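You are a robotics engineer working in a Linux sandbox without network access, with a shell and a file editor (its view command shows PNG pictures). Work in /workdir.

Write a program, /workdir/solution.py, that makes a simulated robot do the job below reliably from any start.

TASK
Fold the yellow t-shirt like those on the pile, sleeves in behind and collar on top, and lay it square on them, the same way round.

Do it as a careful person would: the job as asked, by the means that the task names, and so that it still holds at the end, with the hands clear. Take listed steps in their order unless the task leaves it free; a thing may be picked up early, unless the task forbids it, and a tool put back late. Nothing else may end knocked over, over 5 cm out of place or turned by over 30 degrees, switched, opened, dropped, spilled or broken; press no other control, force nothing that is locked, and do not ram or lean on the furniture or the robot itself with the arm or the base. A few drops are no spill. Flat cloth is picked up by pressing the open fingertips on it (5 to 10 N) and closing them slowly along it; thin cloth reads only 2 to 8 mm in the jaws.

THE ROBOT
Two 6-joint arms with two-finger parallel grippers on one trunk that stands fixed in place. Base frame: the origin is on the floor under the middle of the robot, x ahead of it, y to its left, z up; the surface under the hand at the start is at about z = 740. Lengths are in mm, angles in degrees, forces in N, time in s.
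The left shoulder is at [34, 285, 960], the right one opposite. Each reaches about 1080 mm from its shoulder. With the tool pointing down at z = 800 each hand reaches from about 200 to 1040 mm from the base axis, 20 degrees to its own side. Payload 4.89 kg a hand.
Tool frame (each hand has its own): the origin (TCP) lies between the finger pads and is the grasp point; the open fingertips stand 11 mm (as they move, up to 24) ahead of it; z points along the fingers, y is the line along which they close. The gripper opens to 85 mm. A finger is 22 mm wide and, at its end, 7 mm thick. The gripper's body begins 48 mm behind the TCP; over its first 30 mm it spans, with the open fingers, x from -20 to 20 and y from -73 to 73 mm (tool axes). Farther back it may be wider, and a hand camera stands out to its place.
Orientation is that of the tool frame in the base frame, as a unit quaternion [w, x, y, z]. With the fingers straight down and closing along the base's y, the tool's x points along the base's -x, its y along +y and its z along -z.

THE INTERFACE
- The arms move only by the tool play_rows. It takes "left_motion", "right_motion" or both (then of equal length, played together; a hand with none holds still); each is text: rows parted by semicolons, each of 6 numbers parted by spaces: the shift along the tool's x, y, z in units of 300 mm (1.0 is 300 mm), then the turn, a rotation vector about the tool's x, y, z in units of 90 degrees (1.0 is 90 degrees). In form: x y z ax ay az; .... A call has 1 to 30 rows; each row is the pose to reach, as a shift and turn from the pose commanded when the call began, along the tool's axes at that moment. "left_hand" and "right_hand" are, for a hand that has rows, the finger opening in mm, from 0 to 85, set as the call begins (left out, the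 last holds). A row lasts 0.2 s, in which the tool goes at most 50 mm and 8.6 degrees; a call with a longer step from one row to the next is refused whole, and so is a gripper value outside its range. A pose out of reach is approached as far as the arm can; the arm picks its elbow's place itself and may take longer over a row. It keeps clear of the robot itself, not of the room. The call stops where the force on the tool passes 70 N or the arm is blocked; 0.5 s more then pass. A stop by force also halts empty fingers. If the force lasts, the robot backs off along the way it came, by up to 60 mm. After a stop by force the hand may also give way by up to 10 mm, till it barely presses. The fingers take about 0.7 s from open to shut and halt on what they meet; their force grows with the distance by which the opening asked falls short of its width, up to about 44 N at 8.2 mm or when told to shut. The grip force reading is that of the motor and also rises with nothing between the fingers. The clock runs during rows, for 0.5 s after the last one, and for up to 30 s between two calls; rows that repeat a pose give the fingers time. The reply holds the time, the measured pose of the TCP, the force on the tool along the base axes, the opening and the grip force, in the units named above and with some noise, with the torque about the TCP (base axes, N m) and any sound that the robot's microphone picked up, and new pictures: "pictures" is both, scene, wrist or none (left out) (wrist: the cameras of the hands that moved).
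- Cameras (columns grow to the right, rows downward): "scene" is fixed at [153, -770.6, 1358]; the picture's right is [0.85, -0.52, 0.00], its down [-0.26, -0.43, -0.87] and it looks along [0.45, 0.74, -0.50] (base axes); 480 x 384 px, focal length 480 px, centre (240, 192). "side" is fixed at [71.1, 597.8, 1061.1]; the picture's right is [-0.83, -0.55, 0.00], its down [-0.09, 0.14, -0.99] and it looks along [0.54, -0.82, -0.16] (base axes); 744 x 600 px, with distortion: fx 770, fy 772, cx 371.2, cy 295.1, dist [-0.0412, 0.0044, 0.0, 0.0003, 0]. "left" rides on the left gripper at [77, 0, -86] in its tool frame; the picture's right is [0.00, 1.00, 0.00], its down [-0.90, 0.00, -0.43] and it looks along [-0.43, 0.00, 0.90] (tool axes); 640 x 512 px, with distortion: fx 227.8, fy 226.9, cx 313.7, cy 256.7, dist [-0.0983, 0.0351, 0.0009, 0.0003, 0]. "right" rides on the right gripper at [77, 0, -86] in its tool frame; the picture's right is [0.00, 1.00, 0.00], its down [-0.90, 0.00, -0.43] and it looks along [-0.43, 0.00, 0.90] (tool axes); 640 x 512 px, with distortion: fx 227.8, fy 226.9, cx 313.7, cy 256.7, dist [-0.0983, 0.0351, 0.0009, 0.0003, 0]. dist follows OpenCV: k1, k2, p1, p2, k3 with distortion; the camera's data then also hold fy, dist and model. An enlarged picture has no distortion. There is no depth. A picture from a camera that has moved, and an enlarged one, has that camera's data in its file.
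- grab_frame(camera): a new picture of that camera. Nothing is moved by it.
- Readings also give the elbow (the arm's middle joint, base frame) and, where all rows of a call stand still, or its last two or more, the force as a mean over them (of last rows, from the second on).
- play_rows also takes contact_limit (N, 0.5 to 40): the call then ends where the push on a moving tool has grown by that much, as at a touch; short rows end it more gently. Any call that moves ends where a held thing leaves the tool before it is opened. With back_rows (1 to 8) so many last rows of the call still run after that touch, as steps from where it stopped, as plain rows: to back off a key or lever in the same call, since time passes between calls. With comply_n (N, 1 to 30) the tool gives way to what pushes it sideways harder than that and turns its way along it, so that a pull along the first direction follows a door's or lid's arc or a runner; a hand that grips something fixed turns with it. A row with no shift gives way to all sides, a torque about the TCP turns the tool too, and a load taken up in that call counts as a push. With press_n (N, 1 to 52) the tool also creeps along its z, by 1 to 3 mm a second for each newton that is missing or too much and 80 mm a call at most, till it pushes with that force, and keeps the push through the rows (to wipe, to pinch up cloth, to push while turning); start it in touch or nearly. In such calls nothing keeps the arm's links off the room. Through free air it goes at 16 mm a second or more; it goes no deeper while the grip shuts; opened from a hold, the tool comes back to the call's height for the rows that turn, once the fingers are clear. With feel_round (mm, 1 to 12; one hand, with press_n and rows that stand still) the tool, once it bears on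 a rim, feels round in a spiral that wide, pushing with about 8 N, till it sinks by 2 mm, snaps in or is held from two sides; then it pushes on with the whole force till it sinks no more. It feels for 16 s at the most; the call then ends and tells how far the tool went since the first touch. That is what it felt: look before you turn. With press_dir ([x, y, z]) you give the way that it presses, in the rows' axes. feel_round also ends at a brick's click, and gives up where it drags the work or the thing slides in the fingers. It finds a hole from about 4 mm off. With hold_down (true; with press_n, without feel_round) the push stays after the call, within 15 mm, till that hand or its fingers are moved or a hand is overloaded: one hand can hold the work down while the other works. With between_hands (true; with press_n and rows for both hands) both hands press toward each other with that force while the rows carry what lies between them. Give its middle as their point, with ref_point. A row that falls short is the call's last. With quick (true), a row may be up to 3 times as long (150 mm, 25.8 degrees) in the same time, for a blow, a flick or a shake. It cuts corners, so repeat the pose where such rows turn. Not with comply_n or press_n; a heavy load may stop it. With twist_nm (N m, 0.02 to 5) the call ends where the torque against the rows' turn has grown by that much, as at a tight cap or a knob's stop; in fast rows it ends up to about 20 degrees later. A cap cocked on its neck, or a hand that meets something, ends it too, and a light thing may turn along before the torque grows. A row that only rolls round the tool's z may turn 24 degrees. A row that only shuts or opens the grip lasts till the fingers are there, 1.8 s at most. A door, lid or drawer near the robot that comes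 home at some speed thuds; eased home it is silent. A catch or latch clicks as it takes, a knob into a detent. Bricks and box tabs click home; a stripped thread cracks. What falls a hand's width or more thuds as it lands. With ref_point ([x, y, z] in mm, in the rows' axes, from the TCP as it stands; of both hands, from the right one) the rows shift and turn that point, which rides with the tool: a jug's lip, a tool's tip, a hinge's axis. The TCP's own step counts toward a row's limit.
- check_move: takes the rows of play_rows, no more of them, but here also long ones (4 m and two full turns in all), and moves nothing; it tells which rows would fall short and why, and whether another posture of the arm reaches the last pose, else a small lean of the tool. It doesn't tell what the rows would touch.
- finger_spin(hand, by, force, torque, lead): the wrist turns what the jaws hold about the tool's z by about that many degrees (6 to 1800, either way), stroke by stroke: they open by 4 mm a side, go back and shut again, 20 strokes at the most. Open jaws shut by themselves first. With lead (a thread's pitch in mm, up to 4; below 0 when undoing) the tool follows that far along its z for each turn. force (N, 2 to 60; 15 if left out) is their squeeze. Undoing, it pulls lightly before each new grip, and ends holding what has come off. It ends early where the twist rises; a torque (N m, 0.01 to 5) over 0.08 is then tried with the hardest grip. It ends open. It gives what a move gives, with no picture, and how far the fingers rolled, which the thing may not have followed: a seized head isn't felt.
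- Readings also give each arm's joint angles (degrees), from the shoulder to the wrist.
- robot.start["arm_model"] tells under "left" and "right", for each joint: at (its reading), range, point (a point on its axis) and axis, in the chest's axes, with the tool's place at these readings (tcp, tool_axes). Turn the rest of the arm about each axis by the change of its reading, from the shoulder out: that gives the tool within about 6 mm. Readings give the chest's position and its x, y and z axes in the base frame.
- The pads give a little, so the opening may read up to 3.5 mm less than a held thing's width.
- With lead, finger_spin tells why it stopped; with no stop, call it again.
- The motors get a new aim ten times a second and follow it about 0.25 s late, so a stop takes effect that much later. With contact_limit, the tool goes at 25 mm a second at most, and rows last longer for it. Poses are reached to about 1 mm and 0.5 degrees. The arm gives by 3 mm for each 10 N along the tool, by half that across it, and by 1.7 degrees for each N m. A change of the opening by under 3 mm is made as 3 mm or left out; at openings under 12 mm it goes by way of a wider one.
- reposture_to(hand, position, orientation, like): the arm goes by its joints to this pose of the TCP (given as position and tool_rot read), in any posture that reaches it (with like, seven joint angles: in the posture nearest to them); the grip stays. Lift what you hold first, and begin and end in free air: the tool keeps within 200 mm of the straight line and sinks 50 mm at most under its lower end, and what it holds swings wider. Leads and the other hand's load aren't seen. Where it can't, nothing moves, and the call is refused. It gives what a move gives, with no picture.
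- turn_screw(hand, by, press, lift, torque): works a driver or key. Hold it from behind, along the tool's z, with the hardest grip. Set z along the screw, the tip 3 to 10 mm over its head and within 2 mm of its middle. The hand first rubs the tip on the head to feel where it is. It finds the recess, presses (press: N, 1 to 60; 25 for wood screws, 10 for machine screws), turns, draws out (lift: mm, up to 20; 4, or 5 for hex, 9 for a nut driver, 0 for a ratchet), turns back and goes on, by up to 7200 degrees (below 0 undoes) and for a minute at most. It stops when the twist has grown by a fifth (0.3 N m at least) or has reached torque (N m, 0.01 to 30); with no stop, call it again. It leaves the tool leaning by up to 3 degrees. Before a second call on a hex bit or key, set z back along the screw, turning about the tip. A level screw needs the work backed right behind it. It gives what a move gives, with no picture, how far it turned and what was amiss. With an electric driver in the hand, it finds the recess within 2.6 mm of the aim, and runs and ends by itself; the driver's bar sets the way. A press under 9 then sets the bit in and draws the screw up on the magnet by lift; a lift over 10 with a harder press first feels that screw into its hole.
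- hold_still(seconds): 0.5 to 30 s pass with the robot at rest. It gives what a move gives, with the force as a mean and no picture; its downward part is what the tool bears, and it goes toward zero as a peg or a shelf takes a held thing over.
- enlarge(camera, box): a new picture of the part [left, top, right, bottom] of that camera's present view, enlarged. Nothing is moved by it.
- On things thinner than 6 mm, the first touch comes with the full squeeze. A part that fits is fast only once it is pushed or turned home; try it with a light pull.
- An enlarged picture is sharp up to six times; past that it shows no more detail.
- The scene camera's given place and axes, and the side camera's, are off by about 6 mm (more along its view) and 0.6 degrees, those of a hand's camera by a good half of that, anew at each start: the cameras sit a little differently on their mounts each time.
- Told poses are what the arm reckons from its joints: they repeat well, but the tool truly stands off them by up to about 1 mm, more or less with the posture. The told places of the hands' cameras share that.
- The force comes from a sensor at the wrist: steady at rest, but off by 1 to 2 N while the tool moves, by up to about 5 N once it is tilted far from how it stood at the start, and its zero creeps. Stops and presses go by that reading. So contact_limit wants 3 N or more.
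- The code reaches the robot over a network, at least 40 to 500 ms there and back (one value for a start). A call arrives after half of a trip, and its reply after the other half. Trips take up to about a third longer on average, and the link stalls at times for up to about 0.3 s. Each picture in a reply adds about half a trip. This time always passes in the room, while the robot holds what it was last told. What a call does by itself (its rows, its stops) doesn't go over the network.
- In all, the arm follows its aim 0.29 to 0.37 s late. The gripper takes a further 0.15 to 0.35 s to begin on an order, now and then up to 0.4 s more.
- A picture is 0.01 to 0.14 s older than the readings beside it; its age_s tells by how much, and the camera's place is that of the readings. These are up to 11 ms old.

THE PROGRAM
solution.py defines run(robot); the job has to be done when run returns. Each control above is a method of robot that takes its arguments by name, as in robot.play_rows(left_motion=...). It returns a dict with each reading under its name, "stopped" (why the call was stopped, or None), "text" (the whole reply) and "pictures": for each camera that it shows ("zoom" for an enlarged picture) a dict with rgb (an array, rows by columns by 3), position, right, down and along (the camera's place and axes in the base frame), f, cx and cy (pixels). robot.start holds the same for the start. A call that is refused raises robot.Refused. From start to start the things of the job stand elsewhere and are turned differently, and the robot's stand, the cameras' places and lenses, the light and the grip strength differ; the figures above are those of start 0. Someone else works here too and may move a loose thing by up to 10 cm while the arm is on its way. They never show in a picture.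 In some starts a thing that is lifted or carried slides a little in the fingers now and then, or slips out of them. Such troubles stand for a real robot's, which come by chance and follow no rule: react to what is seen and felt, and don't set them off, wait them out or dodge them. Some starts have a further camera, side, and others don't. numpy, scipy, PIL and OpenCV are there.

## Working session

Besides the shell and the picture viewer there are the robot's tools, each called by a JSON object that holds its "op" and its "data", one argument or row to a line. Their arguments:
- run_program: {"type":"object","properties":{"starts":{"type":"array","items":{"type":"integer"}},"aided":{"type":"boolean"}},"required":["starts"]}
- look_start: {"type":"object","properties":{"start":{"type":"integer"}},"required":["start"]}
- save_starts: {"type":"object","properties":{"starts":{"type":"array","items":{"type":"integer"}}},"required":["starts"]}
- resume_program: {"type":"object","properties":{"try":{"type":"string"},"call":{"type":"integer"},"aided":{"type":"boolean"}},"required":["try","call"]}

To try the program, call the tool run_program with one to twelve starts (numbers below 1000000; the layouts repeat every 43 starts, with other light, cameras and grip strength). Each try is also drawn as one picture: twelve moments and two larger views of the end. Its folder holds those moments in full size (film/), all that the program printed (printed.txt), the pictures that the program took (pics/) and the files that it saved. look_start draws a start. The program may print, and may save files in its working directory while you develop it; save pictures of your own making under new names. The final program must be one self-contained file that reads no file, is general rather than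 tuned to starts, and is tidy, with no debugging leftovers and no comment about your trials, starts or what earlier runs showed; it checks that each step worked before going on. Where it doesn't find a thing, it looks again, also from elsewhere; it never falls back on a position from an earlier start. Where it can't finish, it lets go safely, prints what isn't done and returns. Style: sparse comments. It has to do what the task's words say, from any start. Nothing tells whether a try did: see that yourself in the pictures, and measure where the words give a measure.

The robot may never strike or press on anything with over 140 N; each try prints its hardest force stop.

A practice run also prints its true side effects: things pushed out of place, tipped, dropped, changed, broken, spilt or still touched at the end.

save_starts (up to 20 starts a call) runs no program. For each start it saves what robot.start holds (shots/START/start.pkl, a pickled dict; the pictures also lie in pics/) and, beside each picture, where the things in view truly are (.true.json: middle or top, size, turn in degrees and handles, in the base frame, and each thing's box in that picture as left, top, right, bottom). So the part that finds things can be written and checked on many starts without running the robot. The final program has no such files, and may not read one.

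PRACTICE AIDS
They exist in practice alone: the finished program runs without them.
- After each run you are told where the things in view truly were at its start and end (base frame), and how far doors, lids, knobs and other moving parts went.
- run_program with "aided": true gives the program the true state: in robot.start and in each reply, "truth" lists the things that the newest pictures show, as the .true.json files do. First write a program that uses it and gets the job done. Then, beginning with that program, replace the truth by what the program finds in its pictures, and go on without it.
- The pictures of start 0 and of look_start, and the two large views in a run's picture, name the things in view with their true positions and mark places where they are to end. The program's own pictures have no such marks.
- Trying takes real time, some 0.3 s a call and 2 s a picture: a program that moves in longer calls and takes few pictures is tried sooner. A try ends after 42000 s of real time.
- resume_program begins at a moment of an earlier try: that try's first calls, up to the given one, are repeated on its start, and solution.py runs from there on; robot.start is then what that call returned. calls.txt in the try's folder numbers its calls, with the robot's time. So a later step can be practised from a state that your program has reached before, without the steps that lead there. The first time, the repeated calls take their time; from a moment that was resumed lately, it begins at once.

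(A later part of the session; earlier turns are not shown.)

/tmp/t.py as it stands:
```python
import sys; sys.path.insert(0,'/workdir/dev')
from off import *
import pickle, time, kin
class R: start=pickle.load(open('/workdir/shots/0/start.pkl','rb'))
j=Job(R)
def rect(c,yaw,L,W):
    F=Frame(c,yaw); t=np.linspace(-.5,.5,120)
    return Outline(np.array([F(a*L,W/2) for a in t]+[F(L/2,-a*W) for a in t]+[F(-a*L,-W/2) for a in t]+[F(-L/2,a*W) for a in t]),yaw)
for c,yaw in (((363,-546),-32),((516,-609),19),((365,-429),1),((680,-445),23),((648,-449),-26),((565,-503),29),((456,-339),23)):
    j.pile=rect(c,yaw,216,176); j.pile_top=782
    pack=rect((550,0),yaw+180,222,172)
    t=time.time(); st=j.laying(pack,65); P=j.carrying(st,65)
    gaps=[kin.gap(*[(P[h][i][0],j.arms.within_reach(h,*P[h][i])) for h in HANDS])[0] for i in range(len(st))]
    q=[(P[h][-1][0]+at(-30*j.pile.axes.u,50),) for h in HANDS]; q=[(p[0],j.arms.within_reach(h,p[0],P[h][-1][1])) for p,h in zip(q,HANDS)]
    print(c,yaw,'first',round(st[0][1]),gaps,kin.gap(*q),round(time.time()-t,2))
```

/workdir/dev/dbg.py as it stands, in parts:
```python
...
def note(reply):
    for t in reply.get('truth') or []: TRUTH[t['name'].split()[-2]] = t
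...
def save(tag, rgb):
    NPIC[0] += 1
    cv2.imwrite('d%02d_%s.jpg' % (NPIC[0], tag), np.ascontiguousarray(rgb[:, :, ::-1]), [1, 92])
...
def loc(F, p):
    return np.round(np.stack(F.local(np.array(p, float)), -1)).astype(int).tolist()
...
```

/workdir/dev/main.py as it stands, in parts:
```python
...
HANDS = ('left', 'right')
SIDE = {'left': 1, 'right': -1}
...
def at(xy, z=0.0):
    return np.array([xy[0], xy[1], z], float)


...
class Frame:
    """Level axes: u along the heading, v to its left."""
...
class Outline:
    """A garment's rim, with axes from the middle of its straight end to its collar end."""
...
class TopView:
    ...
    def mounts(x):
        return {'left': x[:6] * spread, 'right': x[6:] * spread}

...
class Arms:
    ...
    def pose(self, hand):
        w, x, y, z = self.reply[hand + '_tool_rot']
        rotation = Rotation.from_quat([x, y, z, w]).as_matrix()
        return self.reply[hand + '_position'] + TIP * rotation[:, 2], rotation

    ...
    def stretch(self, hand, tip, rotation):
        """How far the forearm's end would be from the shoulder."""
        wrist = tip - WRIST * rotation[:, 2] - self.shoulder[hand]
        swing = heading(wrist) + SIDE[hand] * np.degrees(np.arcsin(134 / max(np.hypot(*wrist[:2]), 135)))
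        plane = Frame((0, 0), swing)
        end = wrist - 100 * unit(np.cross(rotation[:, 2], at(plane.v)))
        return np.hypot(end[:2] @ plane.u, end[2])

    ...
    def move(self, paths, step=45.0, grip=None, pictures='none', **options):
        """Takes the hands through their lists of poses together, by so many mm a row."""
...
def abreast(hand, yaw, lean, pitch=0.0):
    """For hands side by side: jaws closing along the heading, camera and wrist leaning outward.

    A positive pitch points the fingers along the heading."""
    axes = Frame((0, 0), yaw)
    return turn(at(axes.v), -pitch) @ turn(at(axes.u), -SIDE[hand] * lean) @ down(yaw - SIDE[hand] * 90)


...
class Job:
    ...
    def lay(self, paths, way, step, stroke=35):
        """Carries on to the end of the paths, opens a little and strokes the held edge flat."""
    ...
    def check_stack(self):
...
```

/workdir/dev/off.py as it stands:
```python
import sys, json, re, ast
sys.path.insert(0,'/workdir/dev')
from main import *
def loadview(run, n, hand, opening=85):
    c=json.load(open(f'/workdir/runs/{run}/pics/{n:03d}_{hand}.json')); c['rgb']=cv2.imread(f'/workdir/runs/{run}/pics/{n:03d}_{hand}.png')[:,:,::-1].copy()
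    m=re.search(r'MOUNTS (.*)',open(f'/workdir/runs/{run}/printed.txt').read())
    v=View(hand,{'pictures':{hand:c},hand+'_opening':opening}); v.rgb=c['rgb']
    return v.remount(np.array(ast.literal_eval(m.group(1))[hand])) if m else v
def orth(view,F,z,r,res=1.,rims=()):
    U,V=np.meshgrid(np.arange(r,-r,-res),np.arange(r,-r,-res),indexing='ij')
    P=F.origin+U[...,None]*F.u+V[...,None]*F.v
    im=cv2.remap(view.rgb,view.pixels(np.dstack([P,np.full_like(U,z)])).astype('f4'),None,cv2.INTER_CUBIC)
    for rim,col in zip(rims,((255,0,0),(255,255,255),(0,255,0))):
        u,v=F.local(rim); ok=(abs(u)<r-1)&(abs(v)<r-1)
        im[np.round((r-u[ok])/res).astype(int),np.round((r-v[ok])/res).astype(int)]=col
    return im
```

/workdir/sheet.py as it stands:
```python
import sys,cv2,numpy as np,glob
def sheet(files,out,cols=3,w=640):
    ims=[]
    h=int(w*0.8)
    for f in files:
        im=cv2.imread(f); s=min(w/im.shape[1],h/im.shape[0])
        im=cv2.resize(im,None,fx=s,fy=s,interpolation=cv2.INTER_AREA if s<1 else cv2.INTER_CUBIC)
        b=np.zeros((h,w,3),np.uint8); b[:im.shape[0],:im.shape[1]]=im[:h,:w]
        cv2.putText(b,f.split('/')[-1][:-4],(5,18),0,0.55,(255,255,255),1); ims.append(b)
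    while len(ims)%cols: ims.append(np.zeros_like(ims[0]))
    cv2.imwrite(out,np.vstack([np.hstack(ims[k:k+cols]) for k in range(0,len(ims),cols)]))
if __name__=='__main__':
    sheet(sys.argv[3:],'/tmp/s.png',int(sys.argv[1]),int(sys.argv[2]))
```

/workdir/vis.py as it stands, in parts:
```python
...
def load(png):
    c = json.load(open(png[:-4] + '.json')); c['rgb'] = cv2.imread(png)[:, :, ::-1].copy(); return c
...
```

```bash
cd /workdir; cat > rep.sh <<'E'
#!/bin/bash
# rep.sh RUN starts...
R=$1; shift; F=""
for k in "$@"; do P=runs/${R}_start$k/printed.txt; echo "== $k $(grep VARIANT $P) pinches $(grep -c 'DIFF <genexpr>' $P) diffs $(grep DIFF $P | awk '{printf "%s/%s ", $3, $5}')"
grep -E "Not done|FAILED|stopped|Error" $P | cut -c1-250
grep -E "^SEEN" $P | tail -3 | sed -E 's/origin \[[^]]*\]//; s/real.*//' ; grep -E "^END|TRUE END|OFFSET" $P | sed -E 's/origin \[[^]]*\]//; s/real.*//' | cut -c1-200
F="$F $(ls runs/${R}_start$k/d*_end.jpg | head -1)"; done
python3 sheet.py 4 480 $F
E
chmod +x rep.sh; ./rep.sh 011 43 53 59 50 69 72 65 64 56 61 67 60
```

```text
== 43 VARIANT 0 (3, 0) (8, -4) pinches 0 diffs 0/10 3/10 3/10 0/10 0/10 0/10 0/12 6/20 3/10 3/10 3/12 
SEEN  yaw -3.4 endyaw -0.8 L 439.6 W 175.7 endW 170.7 over 6.2 neck [440, 0] 
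SEEN  yaw -5.2 endyaw 3.7 L 222.6 W 179.2 endW 172.6 over 3.4 neck [223, -3] 
SEEN  yaw 142.1 endyaw 2.3 L 223.3 W 181.8 endW 176.5 over 2.2 neck [223, -3] 
OFFSET [1, -1] -3.0
END  yaw -33.8 endyaw -2.9 L 234.5 W 192.1 endW 175.3 over 10.0 neck [234, -2] 
   TRUE END corners [[-112, -84], [100, -94], [104, 96], [-109, 84]] own [[79, 27], [61, -71], [36, 39], [26, -38]] [788, 786, 796, 794] neck [110, 5] top 815.0 0.31
== 53 VARIANT 10 (3, 3) (8, -10) pinches 0 diffs 0/10 0/10 0/10 0/10 0/10 0/10 0/12 3/20 3/10 3/10 3/12 
SEEN  yaw -6.3 endyaw 0.7 L 442.1 W 175.8 endW 169.0 over 5.0 neck [442, -3] 
SEEN  yaw -7.1 endyaw 1.1 L 222.2 W 174.8 endW 174.6 over 2.4 neck [222, 0] 
SEEN  yaw 207.8 endyaw 1.4 L 225.5 W 175.2 endW 176.4 over 2.4 neck [225, -2] 
OFFSET [-6, -6] -3.4
END  yaw 16.3 endyaw 1.7 L 229.5 W 186.3 endW 171.6 over 4.7 neck [230, 1] 
   TRUE END corners [[-111, 79], [-118, -82], [90, -103], [93, 85]] own [[73, 44], [64, -61], [11, 30], [30, -52]] [786, 786, 798, 806] neck [99, -14] top 815.0 0.29
== 59 VARIANT 16 (5, 0) (5, 0) pinches 0 diffs 0/10 0/10 0/10 0/10 0/10 0/10 0/12 3/20 3/10 3/10 3/12 
SEEN  yaw -2.6 endyaw -2.9 L 442.7 W 175.9 endW 170.6 over 7.4 neck [443, -5] 
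SEEN  yaw -2.5 endyaw 2.5 L 222.6 W 173.9 endW 175.7 over 3.5 neck [223, -6] 
SEEN  yaw 187.8 endyaw 1.8 L 224.5 W 174.5 endW 179.3 over 3.3 neck [224, -5] 
OFFSET [-5, -1] -1.8
END  yaw 0.1 endyaw -1.6 L 229.5 W 186.7 endW 176.2 over 4.1 neck [229, 10] 
   TRUE END corners [[-115, 85], [-118, -86], [84, -99], [98, 90]] own [[78, 48], [66, -60], [34, 34], [19, -44]] [785, 786, 793, 795] neck [100, 9] top 811.0 0.29
== 50 VARIANT 7 (5, 4) (9, -18) pinches 0 diffs 0/10 3/10 0/10 3/10 0/10 0/10 0/12 6/20 3/10 3/10 3/12 
SEEN  yaw 6.1 endyaw 0.9 L 437.7 W 187.1 endW 175.7 over 4.5 neck [438, -1] 
SEEN  yaw 5.2 endyaw 1.7 L 222.2 W 182.0 endW 186.2 over 4.0 neck [222, -1] 
SEEN  yaw 209.9 endyaw 2.4 L 224.8 W 184.7 endW 189.1 over 3.3 neck [225, -2] 
OFFSET [4, -1] -2.7
END  yaw 21.2 endyaw -0.5 L 233.3 W 197.4 endW 186.6 over 5.9 neck [233, 3] 
   TRUE END corners [[-105, 92], [-111, -93], [101, -104], [106, 98]] own [[78, 45], [74, -62], [34, 29], [39, -35]] [786, 787, 794, 797] neck [113, -2] top 810.0 0.31
== 69 VARIANT 26 (3, 0) (8, -4) pinches 0 diffs 0/10 3/10 0/10 3/10 0/10 0/10 0/12 3/20 3/10 0/10 3/12 
Not done: getting it square on the pile (its edges are more than 25 mm from those of the pile).
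SEEN  yaw 3.8 endyaw -0.9 L 438.5 W 171.1 endW 164.0 over 9.1 neck [439, -3] 
SEEN  yaw 3.1 endyaw -1.5 L 221.3 W 173.3 endW 170.6 over 3.3 neck [221, 0] 
SEEN  yaw 151.2 endyaw 0.9 L 223.2 W 177.3 endW 174.4 over 3.3 neck [223, -1] 
OFFSET [-30, 4] 1.0
END  yaw -24.5 endyaw -5.1 L 217.0 W 180.6 endW 172.7 over 7.5 neck [217, 45] 
   TRUE END corners [[-139, -75], [42, -88], [67, 91], [-130, 88]] own [[27, 41], [11, -37], [-13, 52], [-7, -30]] [786, 784, 794, 794] neck [63, -1] top 835.0 0.26
== 72 VARIANT 29 (3, 3) (8, -10) pinches 0 diffs 0/10 0/10 0/10 3/10 3/10 0/10 0/12 6/20 3/10 3/10 3/12 
SEEN  yaw 20.5 endyaw 0.2 L 439.4 W 177.4 endW 173.5 over 4.1 neck [439, 1] 
SEEN  yaw 21.3 endyaw -0.2 L 219.7 W 175.2 endW 174.3 over 2.1 neck [220, -2] 
SEEN  yaw 214.0 endyaw 2.1 L 221.8 W 176.2 endW 177.4 over 2.6 neck [222, -2] 
OFFSET [-2, -2] -2.0
END  yaw 28.3 endyaw 0.8 L 226.9 W 183.7 endW 172.5 over 3.2 neck [227, 1] 
   TRUE END corners [[-113, 81], [-108, -92], [92, -97], [97, 92]] own [[77, 34], [80, -44], [33, 41], [23, -53]] [786, 788, 796, 799] neck [103, 1] top 812.0 0.28
== 65 VARIANT 22 (5, 0) (5, 0) pinches 0 diffs 0/10 3/10 0/10 0/10 0/10 3/10 0/12 6/20 3/10 3/10 3/12 
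SEEN  yaw 19.6 endyaw -0.4 L 441.2 W 170.3 endW 178.7 over 9.3 neck [441, 2] 
SEEN  yaw 21.5 endyaw 0.7 L 220.8 W 173.6 endW 168.4 over 7.4 neck [221, -4] 
SEEN  yaw 173.2 endyaw 0.6 L 222.5 W 175.9 endW 172.9 over 2.3 neck [222, -1] 
OFFSET [-1, -1] -0.2
END  yaw -2.2 endyaw -2.5 L 230.8 W 183.2 endW 174.6 over 4.8 neck [231, 3] 
   TRUE END corners [[-115, -87], [92, -96], [97, 90], [-111, 85]] own [[90, 67], [77, -47], [22, 44], [28, -53]] [787, 788, 797, 795] neck [104, 2] top 816.0 0.29
== 64 VARIANT 21 (5, 4) (9, -18) pinches 0 diffs 0/10 3/10 3/10 0/10 3/10 3/10 0/12 3/20 3/10 3/10 3/12 
SEEN  yaw -14.1 endyaw -0.6 L 441.9 W 188.8 endW 176.3 over 5.0 neck [442, -2] 
SEEN  yaw -13.4 endyaw 2.9 L 224.7 W 183.5 endW 187.6 over 3.3 neck [225, -5] 
SEEN  yaw 176.7 endyaw 1.8 L 223.2 W 184.3 endW 190.6 over 3.0 neck [223, -2] 
OFFSET [-4, 0] -1.3
END  yaw -11.8 endyaw -1.6 L 230.9 W 199.5 endW 187.1 over 6.9 neck [231, 7] 
   TRUE END corners [[-113, -96], [86, -102], [100, 86], [-108, 96]] own [[72, 74], [74, -57], [18, 25], [30, -25]] [789, 787, 786, 798] neck [100, -4] top 814.0 0.3
== 56 VARIANT 13 (3, 0) (8, -4) pinches 0 diffs 3/10 3/10 0/10 0/10 3/10 3/10 0/12 3/20 3/10 3/10 3/12 
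SEEN  yaw -10.1 endyaw 0.6 L 441.9 W 178.2 endW 180.0 over 5.4 neck [442, -4] 
SEEN  yaw -9.1 endyaw 0.4 L 226.5 W 179.7 endW 176.9 over 2.2 neck [227, 0] 
SEEN  yaw 199.6 endyaw -0.1 L 224.4 W 179.4 endW 178.0 over 2.1 neck [224, -4] 
OFFSET [-3, -1] -4.1
END  yaw 11.2 endyaw 0.9 L 232.2 W 184.7 endW 175.5 over 7.0 neck [232, 3] 
   TRUE END corners [[-108, 92], [-117, -80], [91, -92], [103, 81]] own [[80, 41], [75, -68], [21, 48], [15, -60]] [786, 786, 793, 795] neck [103, -1] top 813.0 0.29
== 61 VARIANT 18 (3, 3) (8, -10) pinches 0 diffs 3/10 3/10 0/10 3/10 0/10 0/10 0/12 3/20 3/10 3/10 3/12 
SEEN  yaw 13.0 endyaw -1.3 L 440.1 W 171.4 endW 168.6 over 4.6 neck [440, 1] 
SEEN  yaw 12.5 endyaw 0.5 L 221.1 W 172.1 endW 167.9 over 2.5 neck [221, -1] 
SEEN  yaw 212.6 endyaw 0.0 L 223.1 W 175.5 endW 171.3 over 2.0 neck [223, -2] 
OFFSET [-4, -5] -3.8
END  yaw 22.6 endyaw -0.3 L 230.9 W 184.1 endW 170.4 over 4.2 neck [231, 4] 
   TRUE END corners [[-112, 83], [-120, -79], [87, -105], [101, 84]] own [[77, 41], [72, -54], [31, 35], [17, -53]] [786, 786, 790, 796] neck [103, -7] top 812.0 0.29
== 67 VARIANT 24 (5, 0) (5, 0) pinches 0 diffs 0/10 0/10 3/10 3/10 0/10 0/10 0/12 3/20 3/10 3/10 3/12 
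SEEN  yaw 17.8 endyaw -1.1 L 442.0 W 169.2 endW 173.9 over 5.8 neck [442, 0] 
SEEN  yaw 20.4 endyaw 3.6 L 221.2 W 175.3 endW 168.3 over 3.9 neck [221, -5] 
SEEN  yaw 176.5 endyaw 1.4 L 221.8 W 175.9 endW 169.0 over 4.2 neck [222, -1] 
OFFSET [-7, -1] -1.8
END  yaw -2.1 endyaw -1.3 L 228.5 W 180.1 endW 166.5 over 5.9 neck [228, 1] 
   TRUE END corners [[-117, 82], [-124, -78], [90, -89], [87, 92]] own [[79, 35], [71, -29], [18, 46], [22, -53]] [790, 788, 791, 796] neck [95, 2] top 814.0 0.28
== 60 VARIANT 17 (5, 4) (9, -18) pinches 0 diffs 0/10 3/10 3/10 3/10 0/10 0/10 0/12 3/20 3/10 3/10 3/12 
SEEN  yaw 2.6 endyaw 0.8 L 440.5 W 188.3 endW 182.6 over 3.3 neck [440, 1] 
SEEN  yaw 1.8 endyaw -1.8 L 228.4 W 183.8 endW 188.2 over 3.7 neck [228, -3] 
SEEN  yaw 149.8 endyaw -3.3 L 228.5 W 185.1 endW 190.9 over 3.8 neck [228, 0] 
OFFSET [1, -1] -2.0
END  yaw -24.9 endyaw -1.3 L 233.6 W 201.9 endW 183.7 over 8.3 neck [234, 1] 
   TRUE END corners [[-118, -85], [90, -102], [100, 100], [-104, 100]] own [[82, 60], [69, -49], [23, 36], [46, -19]] [786, 794, 792, 795] neck [104, -12] top 814.0 0.31
```

View /tmp/s.png

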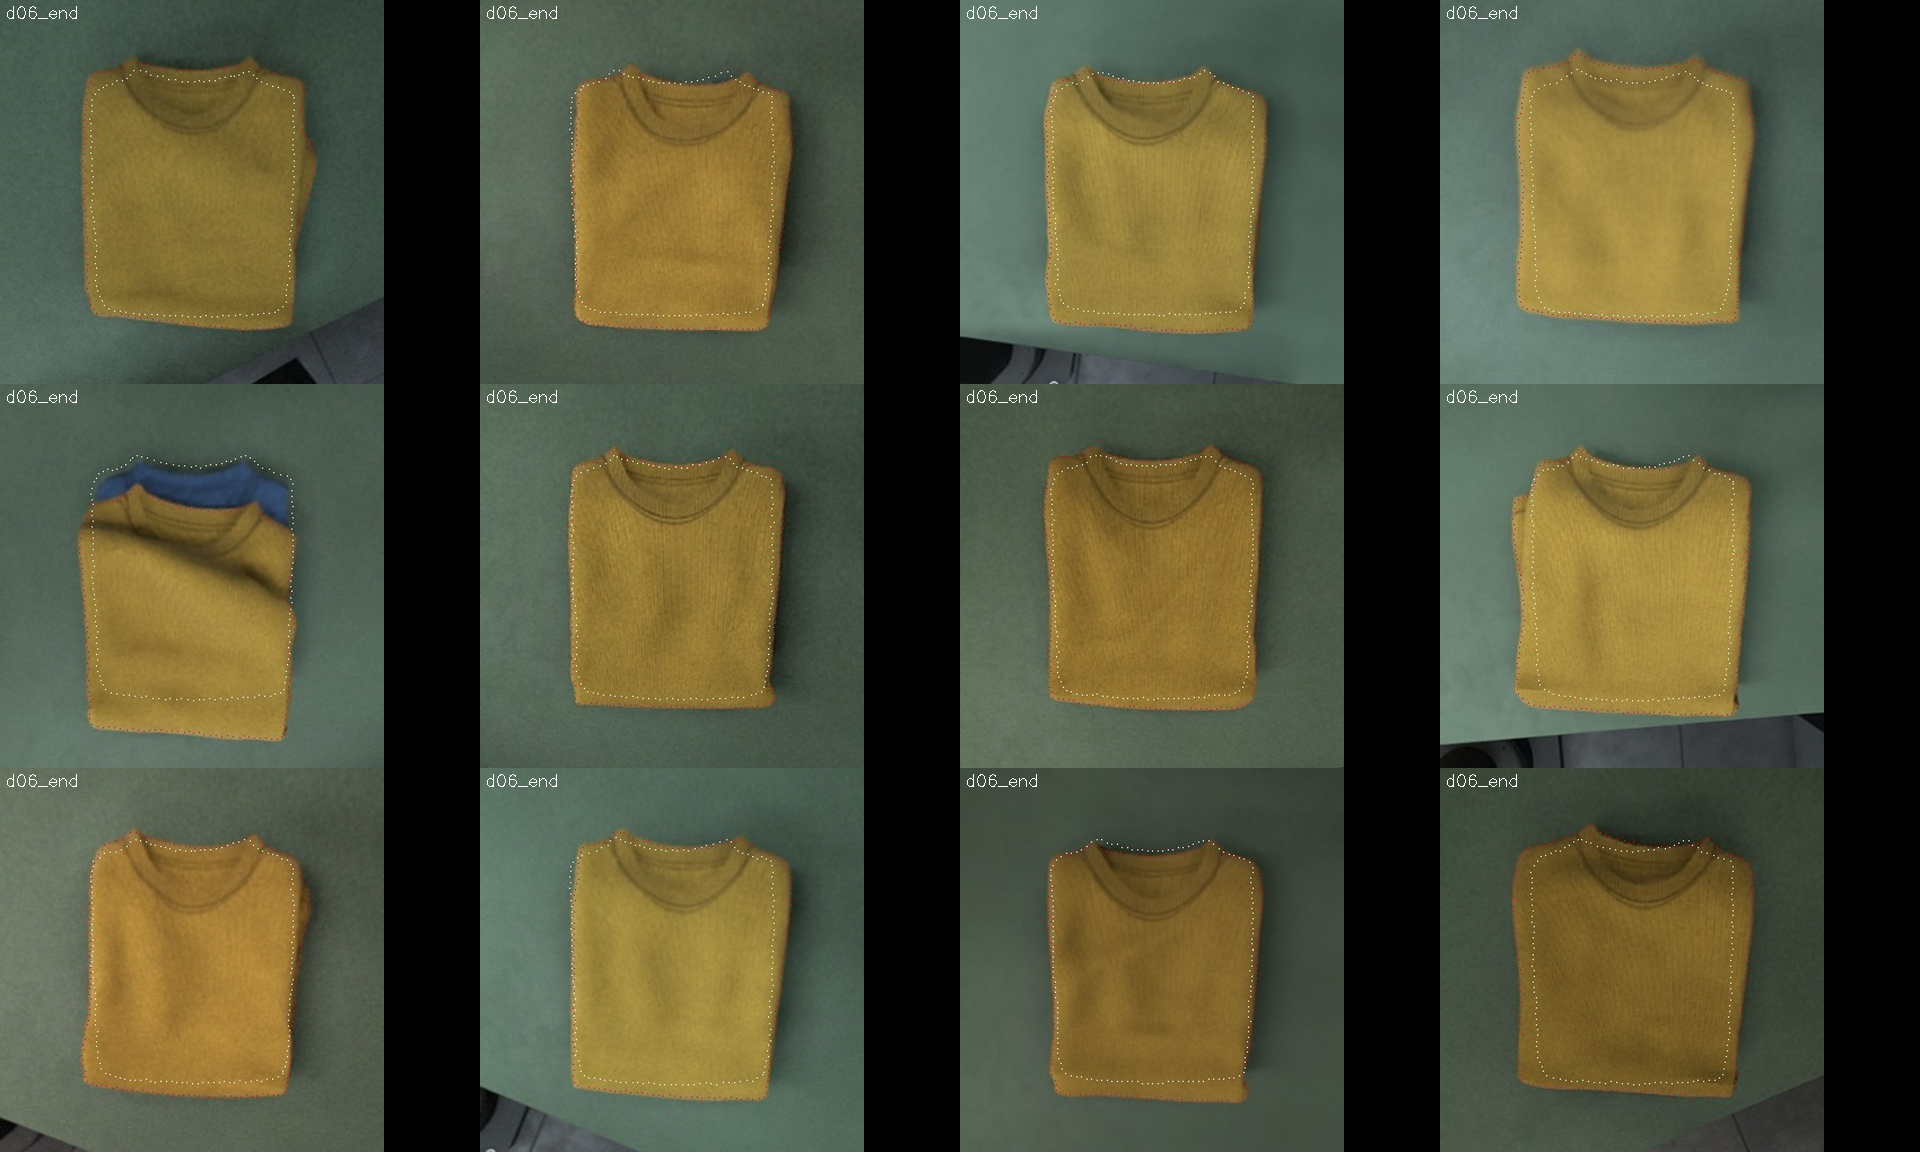

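```bash
cd /workdir; tail -14 runs/011_start69/calls.txt; grep -v DIFF runs/011_start69/printed.txt | tail -17 | cut -c1-220; cat > /tmp/t2.py <<'E'
exec(open('/tmp/t.py').read().split('for c,yaw')[0])
ax=Frame(Frame((648,-449),-26)(-108,0),-26)
for pitch in (0,20,30,40,50,60,70,80):
  o=[]
  for lean in (15,25):
    for lim in (795,805,812):
      for first in range(240,0,-2):
        if j.arms.stretch('left',at(ax(first,65),995),abreast('left',-26,lean,pitch))<lim: break
      o.append(first)
  print(pitch,o)
E
python3 /tmp/t2.py; python3 -c "
import pickle;s=pickle.load(open('shots/0/start.pkl','rb'));print(s['arm_model']['left'])"
```

```text
40 112.8 s play_rows
41 114.6 s play_rows
42 116.3 s play_rows
43 118.2 s play_rows
44 125.1 s play_rows
45 126.3 s play_rows
46 129.5 s play_rows
47 131.7 s play_rows
48 133.4 s play_rows
49 138.0 s play_rows
50 142.4 s play_rows
51 142.5 s enlarge
52 144.2 s play_rows
53 146.0 s play_rows
  pinch/press t=114.6  | l p=[694, -28, 747] F=[1, -1, 3] o=47.9 g=0.3 tilt=21 | r p=[638, -135, 745] F=[0, -2, 6] o=48.8 g=0.5 tilt=15
  pinch/press t=116.3  | l p=[695, -29, 746] F=[2, -1, 7] o=48.8 g=1.4 tilt=20 | r p=[638, -135, 745] F=[0, -2, 7] o=48.8 g=1.5 tilt=15
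  lift_onto_pile/pinch t=118.2  | l p=[694, -29, 748] F=[0, -1, 9] o=7.6 g=25.0 tilt=21 | r p=[638, -134, 746] F=[-1, 0, 8] o=7.9 g=25.1 tilt=15
  lift_onto_pile/carry t=125.1  | l p=[699, -365, 1001] F=[-4, -3, -2] o=5.9 g=24.8 tilt=37 | r p=[641, -481, 1002] F=[1, 3, -1] o=7.3 g=24.9 tilt=4
  lift_onto_pile/carry t=126.3  | l p=[719, -414, 1006] F=[-4, -5, -2] o=5.9 g=24.8 tilt=49 | r p=[658, -531, 1006] F=[2, 4, 0] o=7.3 g=25.2 tilt=4
  lay/carry t=129.5  | l p=[601, -351, 801] F=[-3, -5, 3] o=5.6 g=25.4 tilt=17 | r p=[536, -470, 800] F=[3, 4, 3] o=7.3 g=24.6 tilt=3
  lift_onto_pile/lay t=131.7  | l p=[600, -352, 803] F=[-1, 0, 0] o=24.8 g=0.1 tilt=17 | r p=[536, -469, 800] F=[0, 0, 1] o=25.1 g=0.1 tilt=4
  lay/shift t=133.4  | l p=[574, -336, 849] F=[-1, 0, -1] o=24.8 g=0.0 tilt=17 | r p=[510, -456, 849] F=[0, 0, 0] o=25.1 g=0.0 tilt=3
  look_down/travel t=138.0  | l p=[549, -47, 1033] F=[-1, 0, 0] o=84.8 g=0.0 tilt=0 | r p=[693, -467, 1032] F=[0, 1, 0] o=85.1 g=0.0 tilt=0
OFFSET [-30, 4] 1.0
END origin [ 524.3 -385.8] yaw -24.5 endyaw -5.1 L 217.0 W 180.6 endW 172.7 over 7.5 neck [217, 45] real 1733
   TRUE END corners [[-139, -75], [42, -88], [67, 91], [-130, 88]] own [[27, 41], [11, -37], [-13, 52], [-7, -30]] [786, 784, 794, 794] neck [63, -1] top 835.0 0.26
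  oblique/travel t=142.4  | l p=[687, -107, 849] F=[-2, -1, -2] o=84.8 g=0.0 tilt=49 | r p=[693, -469, 1030] F=[0, 0, 0] o=85.1 g=0.0 tilt=0
  back_off/shift t=144.2  | l p=[712, -46, 939] F=[-2, -1, -2] o=84.8 g=0.0 tilt=49 | r p=[693, -469, 1030] F=[0, 0, 0] o=85.1 g=0.0 tilt=0
  back_off/shift t=146.0  | l p=[712, -47, 939] F=[-2, -2, -2] o=84.8 g=0.0 tilt=49 | r p=[718, -528, 1119] F=[0, 0, 0] o=85.1 g=0.0 tilt=0
Not done: getting it square on the pile (its edges are more than 25 mm from those of the pile).
                                                                                                                                                                                                                            
0 [2, 2, 2, 2, 2, 4]
20 [54, 64, 74, 72, 84, 92]
30 [96, 108, 116, 112, 122, 130]
40 [132, 144, 152, 144, 154, 162]
50 [160, 170, 178, 168, 178, 186]
60 [176, 186, 194, 182, 192, 200]
70 [182, 192, 200, 186, 198, 204]
80 [174, 186, 194, 180, 192, 198]
{'at': [10.99, 16.5, 0.0, 94.02, 110.54, 90.02, 10.96], 'range': [[-170.0, 170.0], [-95.0, 112.0], [0.0, 0.0], [2.0, 164.0], [-66.0, 273.0], [-170.0, 170.0], [-175.0, 175.0]], 'point': [[60.0, 420.0, 0.0], [33.7, 284.5, 0.0], [33.7, 284.5, 0.0], [177.2, 390.1, 407.5], [537.6, 320.1, 270.1], [513.4, 195.5, 270.1], [611.6, 176.4, 170.2]], 'axis': [[0.0, 0.0, -1.0], [0.1906, 0.9817, 0.0], [0.0, 0.0, 0.0], [0.1906, 0.9817, 0.0], [-0.1906, -0.9817, 0.0], [0.9817, -0.1906, 0.0004], [-0.0005, -0.0003, 1.0]], 'slides': [False, False, False, False, False, False, False], 'tcp': [611.6, 176.5, 28.1], 'tool_axes': [[-1.0, 0.0004, -0.0005], [0.0004, 1.0, 0.0003], [0.0005, 0.0003, -1.0]]}
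```

```bash
cd /workdir/dev; grep -E "MOUNTS|^PILE" ../runs/011_start69/printed.txt; cat > res.py <<'E'
def rect(c, yaw, L, W):
    F = Frame(c, yaw); t = np.linspace(-.5, .5, 120)
    return Outline(np.array([F(a*L, W/2) for a in t] + [F(L/2, -a*W) for a in t] + [F(-a*L, -W/2) for a in t] + [F(-L/2, a*W) for a in t]), yaw)
def resumed(robot, mounts, c, yaw, top):
    robot.start.setdefault('arm_model', {h: {'point': [[60, 420 * SIDE[h], 0]]} for h in HANDS}); robot.start.setdefault('chest position', [0, 0, 960])
    job = Job(robot); job.mounts = {h: np.array(m) for h, m in mounts.items()}
    job.pile, job.pile_top = rect(c, yaw, 216, 176), top
    return job
E
python3 - <<'E'
import re
t=open('/workdir/runs/011_start69/printed.txt').read()
m=re.search(r'MOUNTS (.*)',t).group(1); x,y,yaw,top=re.search(r'PILE \[\s*(\S+)\s+(\S+)\s*\] yaw (\S+).*top (\S+)',t).groups()
open('/workdir/dev/r69.py','w').write(f"STATE = ({m}, ({x}, {y}), {yaw}, {top})\n")
E
cat > x12.py <<'E'
def run(robot):
    job = resumed(robot, *STATE); ax = Frame(job.pile.axes.origin, job.pile.axes.yaw - 1); L, half = 223, 66
    def paths(st): return {h: [(at(ax(u, SIDE[h] * half), job.pile_top + z), abreast(h, ax.yaw, job.lean(h), p)) for u, z, p in st] for h in HANDS}
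    try:
        for p in (0, 20, 35, 50, 65, 50):
            job.arms.move(paths([(-40, L + 5, p)]), 25); note(robot.grab_frame(camera='right'))
            sh = TRUTH['yellow']; tip = (job.arms.pose('left')[0] + job.arms.pose('right')[0]) / 2; F = Frame(tip, ax.yaw)
            print('PITCH', p, 'neck', loc(F, sh['neck']), round(sh['neck'][2] - tip[2]), 'own', loc(F, sh['own_corners']), [round(c[2] - tip[2]) for c in sh['own_corners']])
            save('hang', robot.grab_frame(camera='right')['pictures']['right']['rgb'])
        first, last, P = 182, 20, 55
        job.arms.move(paths([(first, L, P)]), 25)
        job.lay(paths([(first + s * (last - first), 16 + (L - 64) * (1 - s ** 1.4) ** 0.85, P * (1 - s * s)) for s in np.linspace(0, 1, 13)]), -ax.u, 22, 25)
        job.check_stack()
    except Exception: print('FAILED', traceback.format_exc()[-900:])
E
cat main.py dbg.py res.py r69.py x12.py > ../solution.py
```

```text
MOUNTS {'left': [4.19, 1.26, -1.89, 0.16, -0.44, -0.15], 'right': [0.31, 0.87, 6.25, 0.18, 0.35, -0.26]}
PILE [ 648.1 -447. ] yaw -25.5 L 215.8 W 175.5 top 782.3 ERR [-1, 2] 0.5
```

{"op": "resume_program", "data": {
  "try": "011_start69",
  "call": 44,
  "aided": true
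}}

```text
start 69: the program ran to its end; ended at 149 s after 23 calls; force stops 0; side effects: none; picture: runs/012_start69/film.png
truly, at the start (base frame, mm): yellow t-shirt middle [588.0, -32.0, 742.0], its own corners (two of the hem, then the upper outer ends) [[364.0, -209.0, 742.0], [348.0, 124.0, 742.0], [690.0, 226.0, 743.0], [714.0, -278.0, 743.0]], the middle of its top edge [790.0, -22.0, 742.0], 100% lying open; folded blue t-shirt middle [648.0, -449.0, 771.0], turned -116.0 degrees; folded grey t-shirt middle [657.0, -445.0, 750.0], turned -119.0 degrees
truly, at the end (base frame, mm): yellow t-shirt middle [640.0, -440.0, 794.0], its own corners (two of the hem, then the upper outer ends) [[733.0, -431.0, 785.0], [691.0, -522.0, 787.0], [690.0, -430.0, 788.0], [689.0, -481.0, 801.0]], the middle of its top edge [739.0, -490.0, 783.0], 30% lying open; folded blue t-shirt middle [648.0, -449.0, 771.0], turned -116.0 degrees; folded grey t-shirt middle [657.0, -445.0, 750.0], turned -119.0 degrees
  <module> t=127.2  | l p=[545, -325, 1011] F=[-3, -4, 0] o=5.9 g=24.9 tilt=17 | r p=[485, -442, 1010] F=[2, 3, -1] o=7.3 g=25.1 tilt=4
PITCH 0 neck [7, 3] -205 own [[-17, 54], [-14, -31], [-9, 51], [-1, -32]] [-187, -181, -122, -128]
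  <module> t=128.7  | l p=[544, -323, 1011] F=[-3, -4, -1] o=5.9 g=24.4 tilt=24 | r p=[485, -442, 1011] F=[2, 4, -1] o=6.9 g=24.5 tilt=20
PITCH 20 neck [21, 3] -202 own [[-6, 56], [-1, -34], [-1, 47], [8, -26]] [-190, -183, -124, -134]
  <module> t=130.1  | l p=[544, -323, 1010] F=[-4, -4, -2] o=5.6 g=24.7 tilt=37 | r p=[486, -442, 1010] F=[1, 3, 0] o=6.9 g=24.7 tilt=35
PITCH 35 neck [25, 3] -198 own [[-3, 55], [1, -35], [3, 46], [9, -22]] [-191, -183, -124, -136]
  <module> t=131.4  | l p=[544, -324, 1011] F=[-4, -4, -2] o=5.6 g=25.1 tilt=51 | r p=[485, -442, 1010] F=[2, 3, 0] o=6.9 g=25.0 tilt=50
PITCH 50 neck [32, 4] -194 own [[2, 55], [5, -37], [8, 44], [12, -18]] [-191, -183, -123, -138]
  <module> t=132.9  | l p=[545, -323, 1010] F=[-5, -4, -3] o=5.6 g=24.7 tilt=65 | r p=[486, -442, 1011] F=[2, 3, 0] o=6.9 g=24.4 tilt=56
PITCH 65 neck [36, 6] -190 own [[10, 52], [9, -41], [13, 41], [12, -14]] [-191, -182, -123, -140]
  <module> t=134.2  | l p=[544, -324, 1011] F=[-4, -4, -3] o=5.6 g=24.7 tilt=51 | r p=[485, -442, 1009] F=[1, 3, 0] o=6.9 g=24.3 tilt=50
PITCH 50 neck [27, 5] -194 own [[1, 57], [4, -40], [5, 41], [5, -14]] [-192, -184, -125, -142]
  <module> t=137.0  | l p=[744, -422, 1005] F=[-5, -4, -4] o=5.6 g=24.7 tilt=66 | r p=[685, -540, 1006] F=[1, 2, 0] o=6.9 g=25.3 tilt=54
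  lay/carry t=140.5  | l p=[600, -351, 800] F=[-2, -5, 2] o=5.3 g=24.4 tilt=17 | r p=[540, -469, 799] F=[2, 3, 1] o=6.9 g=24.6 tilt=4
  lay t=142.3  | l p=[600, -350, 800] F=[-1, -1, 0] o=25.1 g=0.0 tilt=16 | r p=[540, -469, 798] F=[0, 0, 0] o=24.8 g=0.1 tilt=3
  lay/shift t=144.1  | l p=[572, -336, 848] F=[-1, -1, 0] o=25.1 g=0.0 tilt=16 | r p=[514, -456, 848] F=[0, 0, 0] o=24.8 g=0.0 tilt=3
  look_down/travel t=148.6  | l p=[549, -47, 1033] F=[-1, 0, 0] o=85.1 g=0.1 tilt=0 | r p=[693, -469, 1032] F=[0, 0, 0] o=85.1 g=0.1 tilt=0
OFFSET [-4, 4] -0.2
END origin [ 544.8 -393. ] yaw -25.7 endyaw -2.1 L 225.8 W 198.4 endW 169.3 over 7.6 neck [226, -1] real 1059
   TRUE END corners [[-118, -78], [95, -97], [84, 112], [-108, 89]] own [[69, 53], [71, -47], [29, 35], [51, -11]] [785, 787, 788, 801] neck [100, 3] top 814.0 0.3
```

```bash
cd /workdir; python3 sheet.py 4 480 runs/012_start69/d*.jpg runs/012_start69/film/0[6789]*.png runs/012_start69/film/10*.png
```

```text
(no output)
```

View /tmp/s.png

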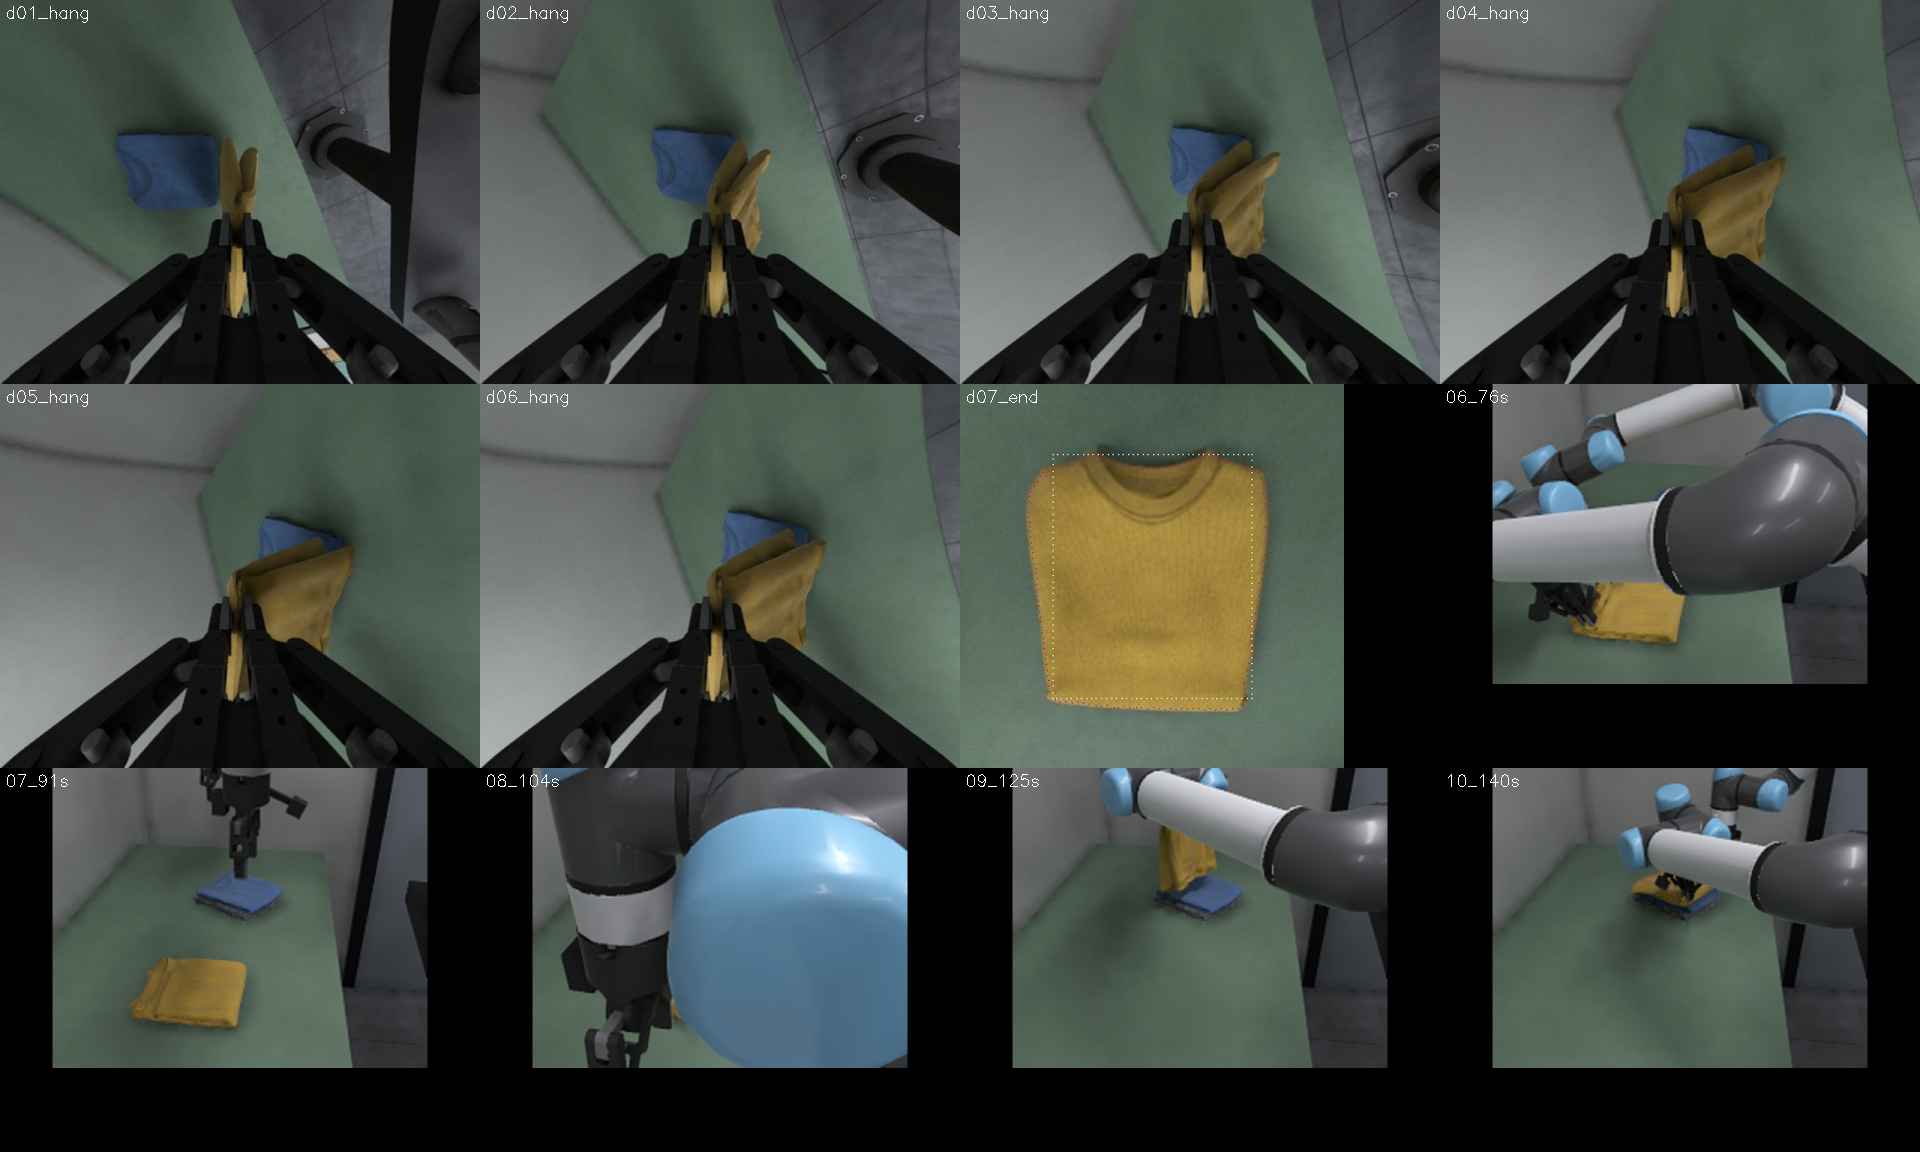

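```bash
cd /workdir/dev; cat > x13.py <<'E'
def run(robot):
    job = resumed(robot, *STATE); ax = Frame(job.pile.axes.origin, job.pile.axes.yaw - 1); L, half = 223, 66
    last = 20
    def paths(ss, z=None): return {h: [(at(ax(FIRST[h][0] + s * (last - FIRST[h][0]), SIDE[h] * half), job.pile_top + (z or 16 + (L - 58) * (1 - s ** 1.4) ** 0.85)), abreast(h, ax.yaw, job.lean(h), FIRST[h][1] * (1 - s) ** 1.5)) for s in ss] for h in HANDS}
    try:
        job.arms.move(paths([0], L), 25)
        job.lay(paths(np.linspace(0, 1, 13)), -ax.u, 22, 25)
        job.check_stack()
    except Exception: print('FAILED', traceback.format_exc()[-900:])
E
(cat main.py dbg.py res.py r69.py x13.py; echo "FIRST={'left':(184,55),'right':(205,0)}") > ../solution.py
```

```text
(no output)
```

{"op": "resume_program", "data": {
  "try": "011_start69",
  "call": 44,
  "aided": true
}}

```text
start 69: the program ran to its end; ended at 139 s after 5 calls; force stops 0; side effects: none; picture: runs/013_start69/film.png
truly, at the start (base frame, mm): yellow t-shirt middle [588.0, -32.0, 742.0], its own corners (two of the hem, then the upper outer ends) [[364.0, -209.0, 742.0], [348.0, 124.0, 742.0], [690.0, 226.0, 743.0], [714.0, -278.0, 743.0]], the middle of its top edge [790.0, -22.0, 742.0], 100% lying open; folded blue t-shirt middle [648.0, -449.0, 771.0], turned -116.0 degrees; folded grey t-shirt middle [657.0, -445.0, 750.0], turned -119.0 degrees
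truly, at the end (base frame, mm): yellow t-shirt middle [634.0, -437.0, 794.0], its own corners (two of the hem, then the upper outer ends) [[724.0, -435.0, 789.0], [687.0, -517.0, 786.0], [685.0, -419.0, 791.0], [676.0, -488.0, 793.0]], the middle of its top edge [738.0, -490.0, 783.0], 30% lying open; folded blue t-shirt middle [648.0, -449.0, 771.0], turned -116.0 degrees; folded grey t-shirt middle [657.0, -445.0, 750.0], turned -119.0 degrees
  <module> t=127.1  | l p=[745, -424, 1006] F=[-4, -6, -3] o=5.6 g=24.9 tilt=68 | r p=[704, -550, 1005] F=[1, 5, 0] o=7.3 g=25.1 tilt=3
  lay/carry t=130.8  | l p=[600, -350, 801] F=[-2, -5, 2] o=5.6 g=24.7 tilt=16 | r p=[540, -470, 800] F=[3, 4, 1] o=7.3 g=25.0 tilt=4
  lay t=132.6  | l p=[599, -350, 801] F=[-1, -1, 0] o=25.7 g=0.0 tilt=16 | r p=[540, -470, 800] F=[0, 0, 0] o=25.1 g=0.0 tilt=4
  lay/shift t=134.4  | l p=[573, -335, 849] F=[-1, 0, 0] o=25.7 g=0.0 tilt=16 | r p=[512, -457, 848] F=[0, 0, 0] o=25.1 g=0.1 tilt=3
  look_down/travel t=138.9  | l p=[549, -47, 1033] F=[-1, -1, 0] o=85.1 g=0.0 tilt=0 | r p=[693, -467, 1033] F=[0, 0, 0] o=85.1 g=0.1 tilt=0
OFFSET [-6, 5] 0.1
END origin [ 538.8 -389.9] yaw -25.4 endyaw -2.5 L 233.6 W 193.0 endW 173.4 over 6.1 neck [234, 3] real 211
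   TRUE END corners [[-125, -77], [89, -96], [92, 104], [-115, 88]] own [[62, 46], [65, -44], [20, 43], [42, -23]] [789, 786, 791, 793] neck [99, 3] top 815.0 0.3
```

```bash
cd /workdir/dev; (cat main.py dbg.py res.py r69.py x13.py; echo "FIRST={'left':(184,55),'right':(192,35)}") > ../solution.py
```

```text
(no output)
```

{"op": "resume_program", "data": {
  "try": "011_start69",
  "call": 44,
  "aided": true
}}

```text
start 69: the program ran to its end; ended at 140 s after 5 calls; force stops 0; side effects: none; picture: runs/014_start69/film.png
truly, at the start (base frame, mm): yellow t-shirt middle [588.0, -32.0, 742.0], its own corners (two of the hem, then the upper outer ends) [[364.0, -209.0, 742.0], [348.0, 124.0, 742.0], [690.0, 226.0, 743.0], [714.0, -278.0, 743.0]], the middle of its top edge [790.0, -22.0, 742.0], 100% lying open; folded blue t-shirt middle [648.0, -449.0, 771.0], turned -116.0 degrees; folded grey t-shirt middle [657.0, -445.0, 750.0], turned -119.0 degrees
truly, at the end (base frame, mm): yellow t-shirt middle [636.0, -438.0, 794.0], its own corners (two of the hem, then the upper outer ends) [[734.0, -440.0, 792.0], [692.0, -520.0, 786.0], [688.0, -422.0, 793.0], [681.0, -489.0, 793.0]], the middle of its top edge [741.0, -489.0, 783.0], 30% lying open; folded blue t-shirt middle [648.0, -449.0, 771.0], turned -116.0 degrees; folded grey t-shirt middle [657.0, -445.0, 750.0], turned -119.0 degrees
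  <module> t=127.0  | l p=[745, -423, 1007] F=[-4, -5, -3] o=5.6 g=24.9 tilt=68 | r p=[693, -545, 1006] F=[1, 4, 0] o=6.9 g=25.1 tilt=34
  lay/carry t=130.5  | l p=[600, -351, 800] F=[-1, -4, 3] o=5.6 g=24.7 tilt=16 | r p=[541, -470, 799] F=[2, 3, 2] o=6.9 g=25.0 tilt=4
  lay t=132.3  | l p=[600, -351, 800] F=[-1, -1, 0] o=25.7 g=0.0 tilt=16 | r p=[540, -469, 797] F=[0, 0, 1] o=24.8 g=0.0 tilt=3
  lay/shift t=134.0  | l p=[573, -336, 848] F=[-1, 0, 0] o=25.7 g=0.1 tilt=16 | r p=[514, -456, 847] F=[0, 0, 0] o=24.8 g=0.0 tilt=3
  look_down/travel t=139.5  | l p=[550, -48, 1034] F=[0, -1, 0] o=85.1 g=0.0 tilt=0 | r p=[692, -469, 1033] F=[0, 1, 0] o=84.8 g=0.0 tilt=0
OFFSET [-4, 4] -0.8
END origin [ 541.8 -389.8] yaw -26.3 endyaw -0.2 L 233.1 W 192.3 endW 171.9 over 5.6 neck [233, -13] real 195
   TRUE END corners [[-120, -78], [95, -94], [90, 103], [-112, 86]] own [[73, 46], [71, -45], [24, 42], [47, -21]] [792, 786, 793, 793] neck [101, 5] top 819.0 0.3
```

```bash
cd /workdir; python3 sheet.py 4 480 runs/013_start69/d*.jpg runs/014_start69/d*.jpg runs/011_start{43,64,53,72,65,67}/d07_obl.jpg runs/011_start43/d0[45]_seen.jpg runs/011_start64/d0[45]_seen.jpg
```

```text
(no output)
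```

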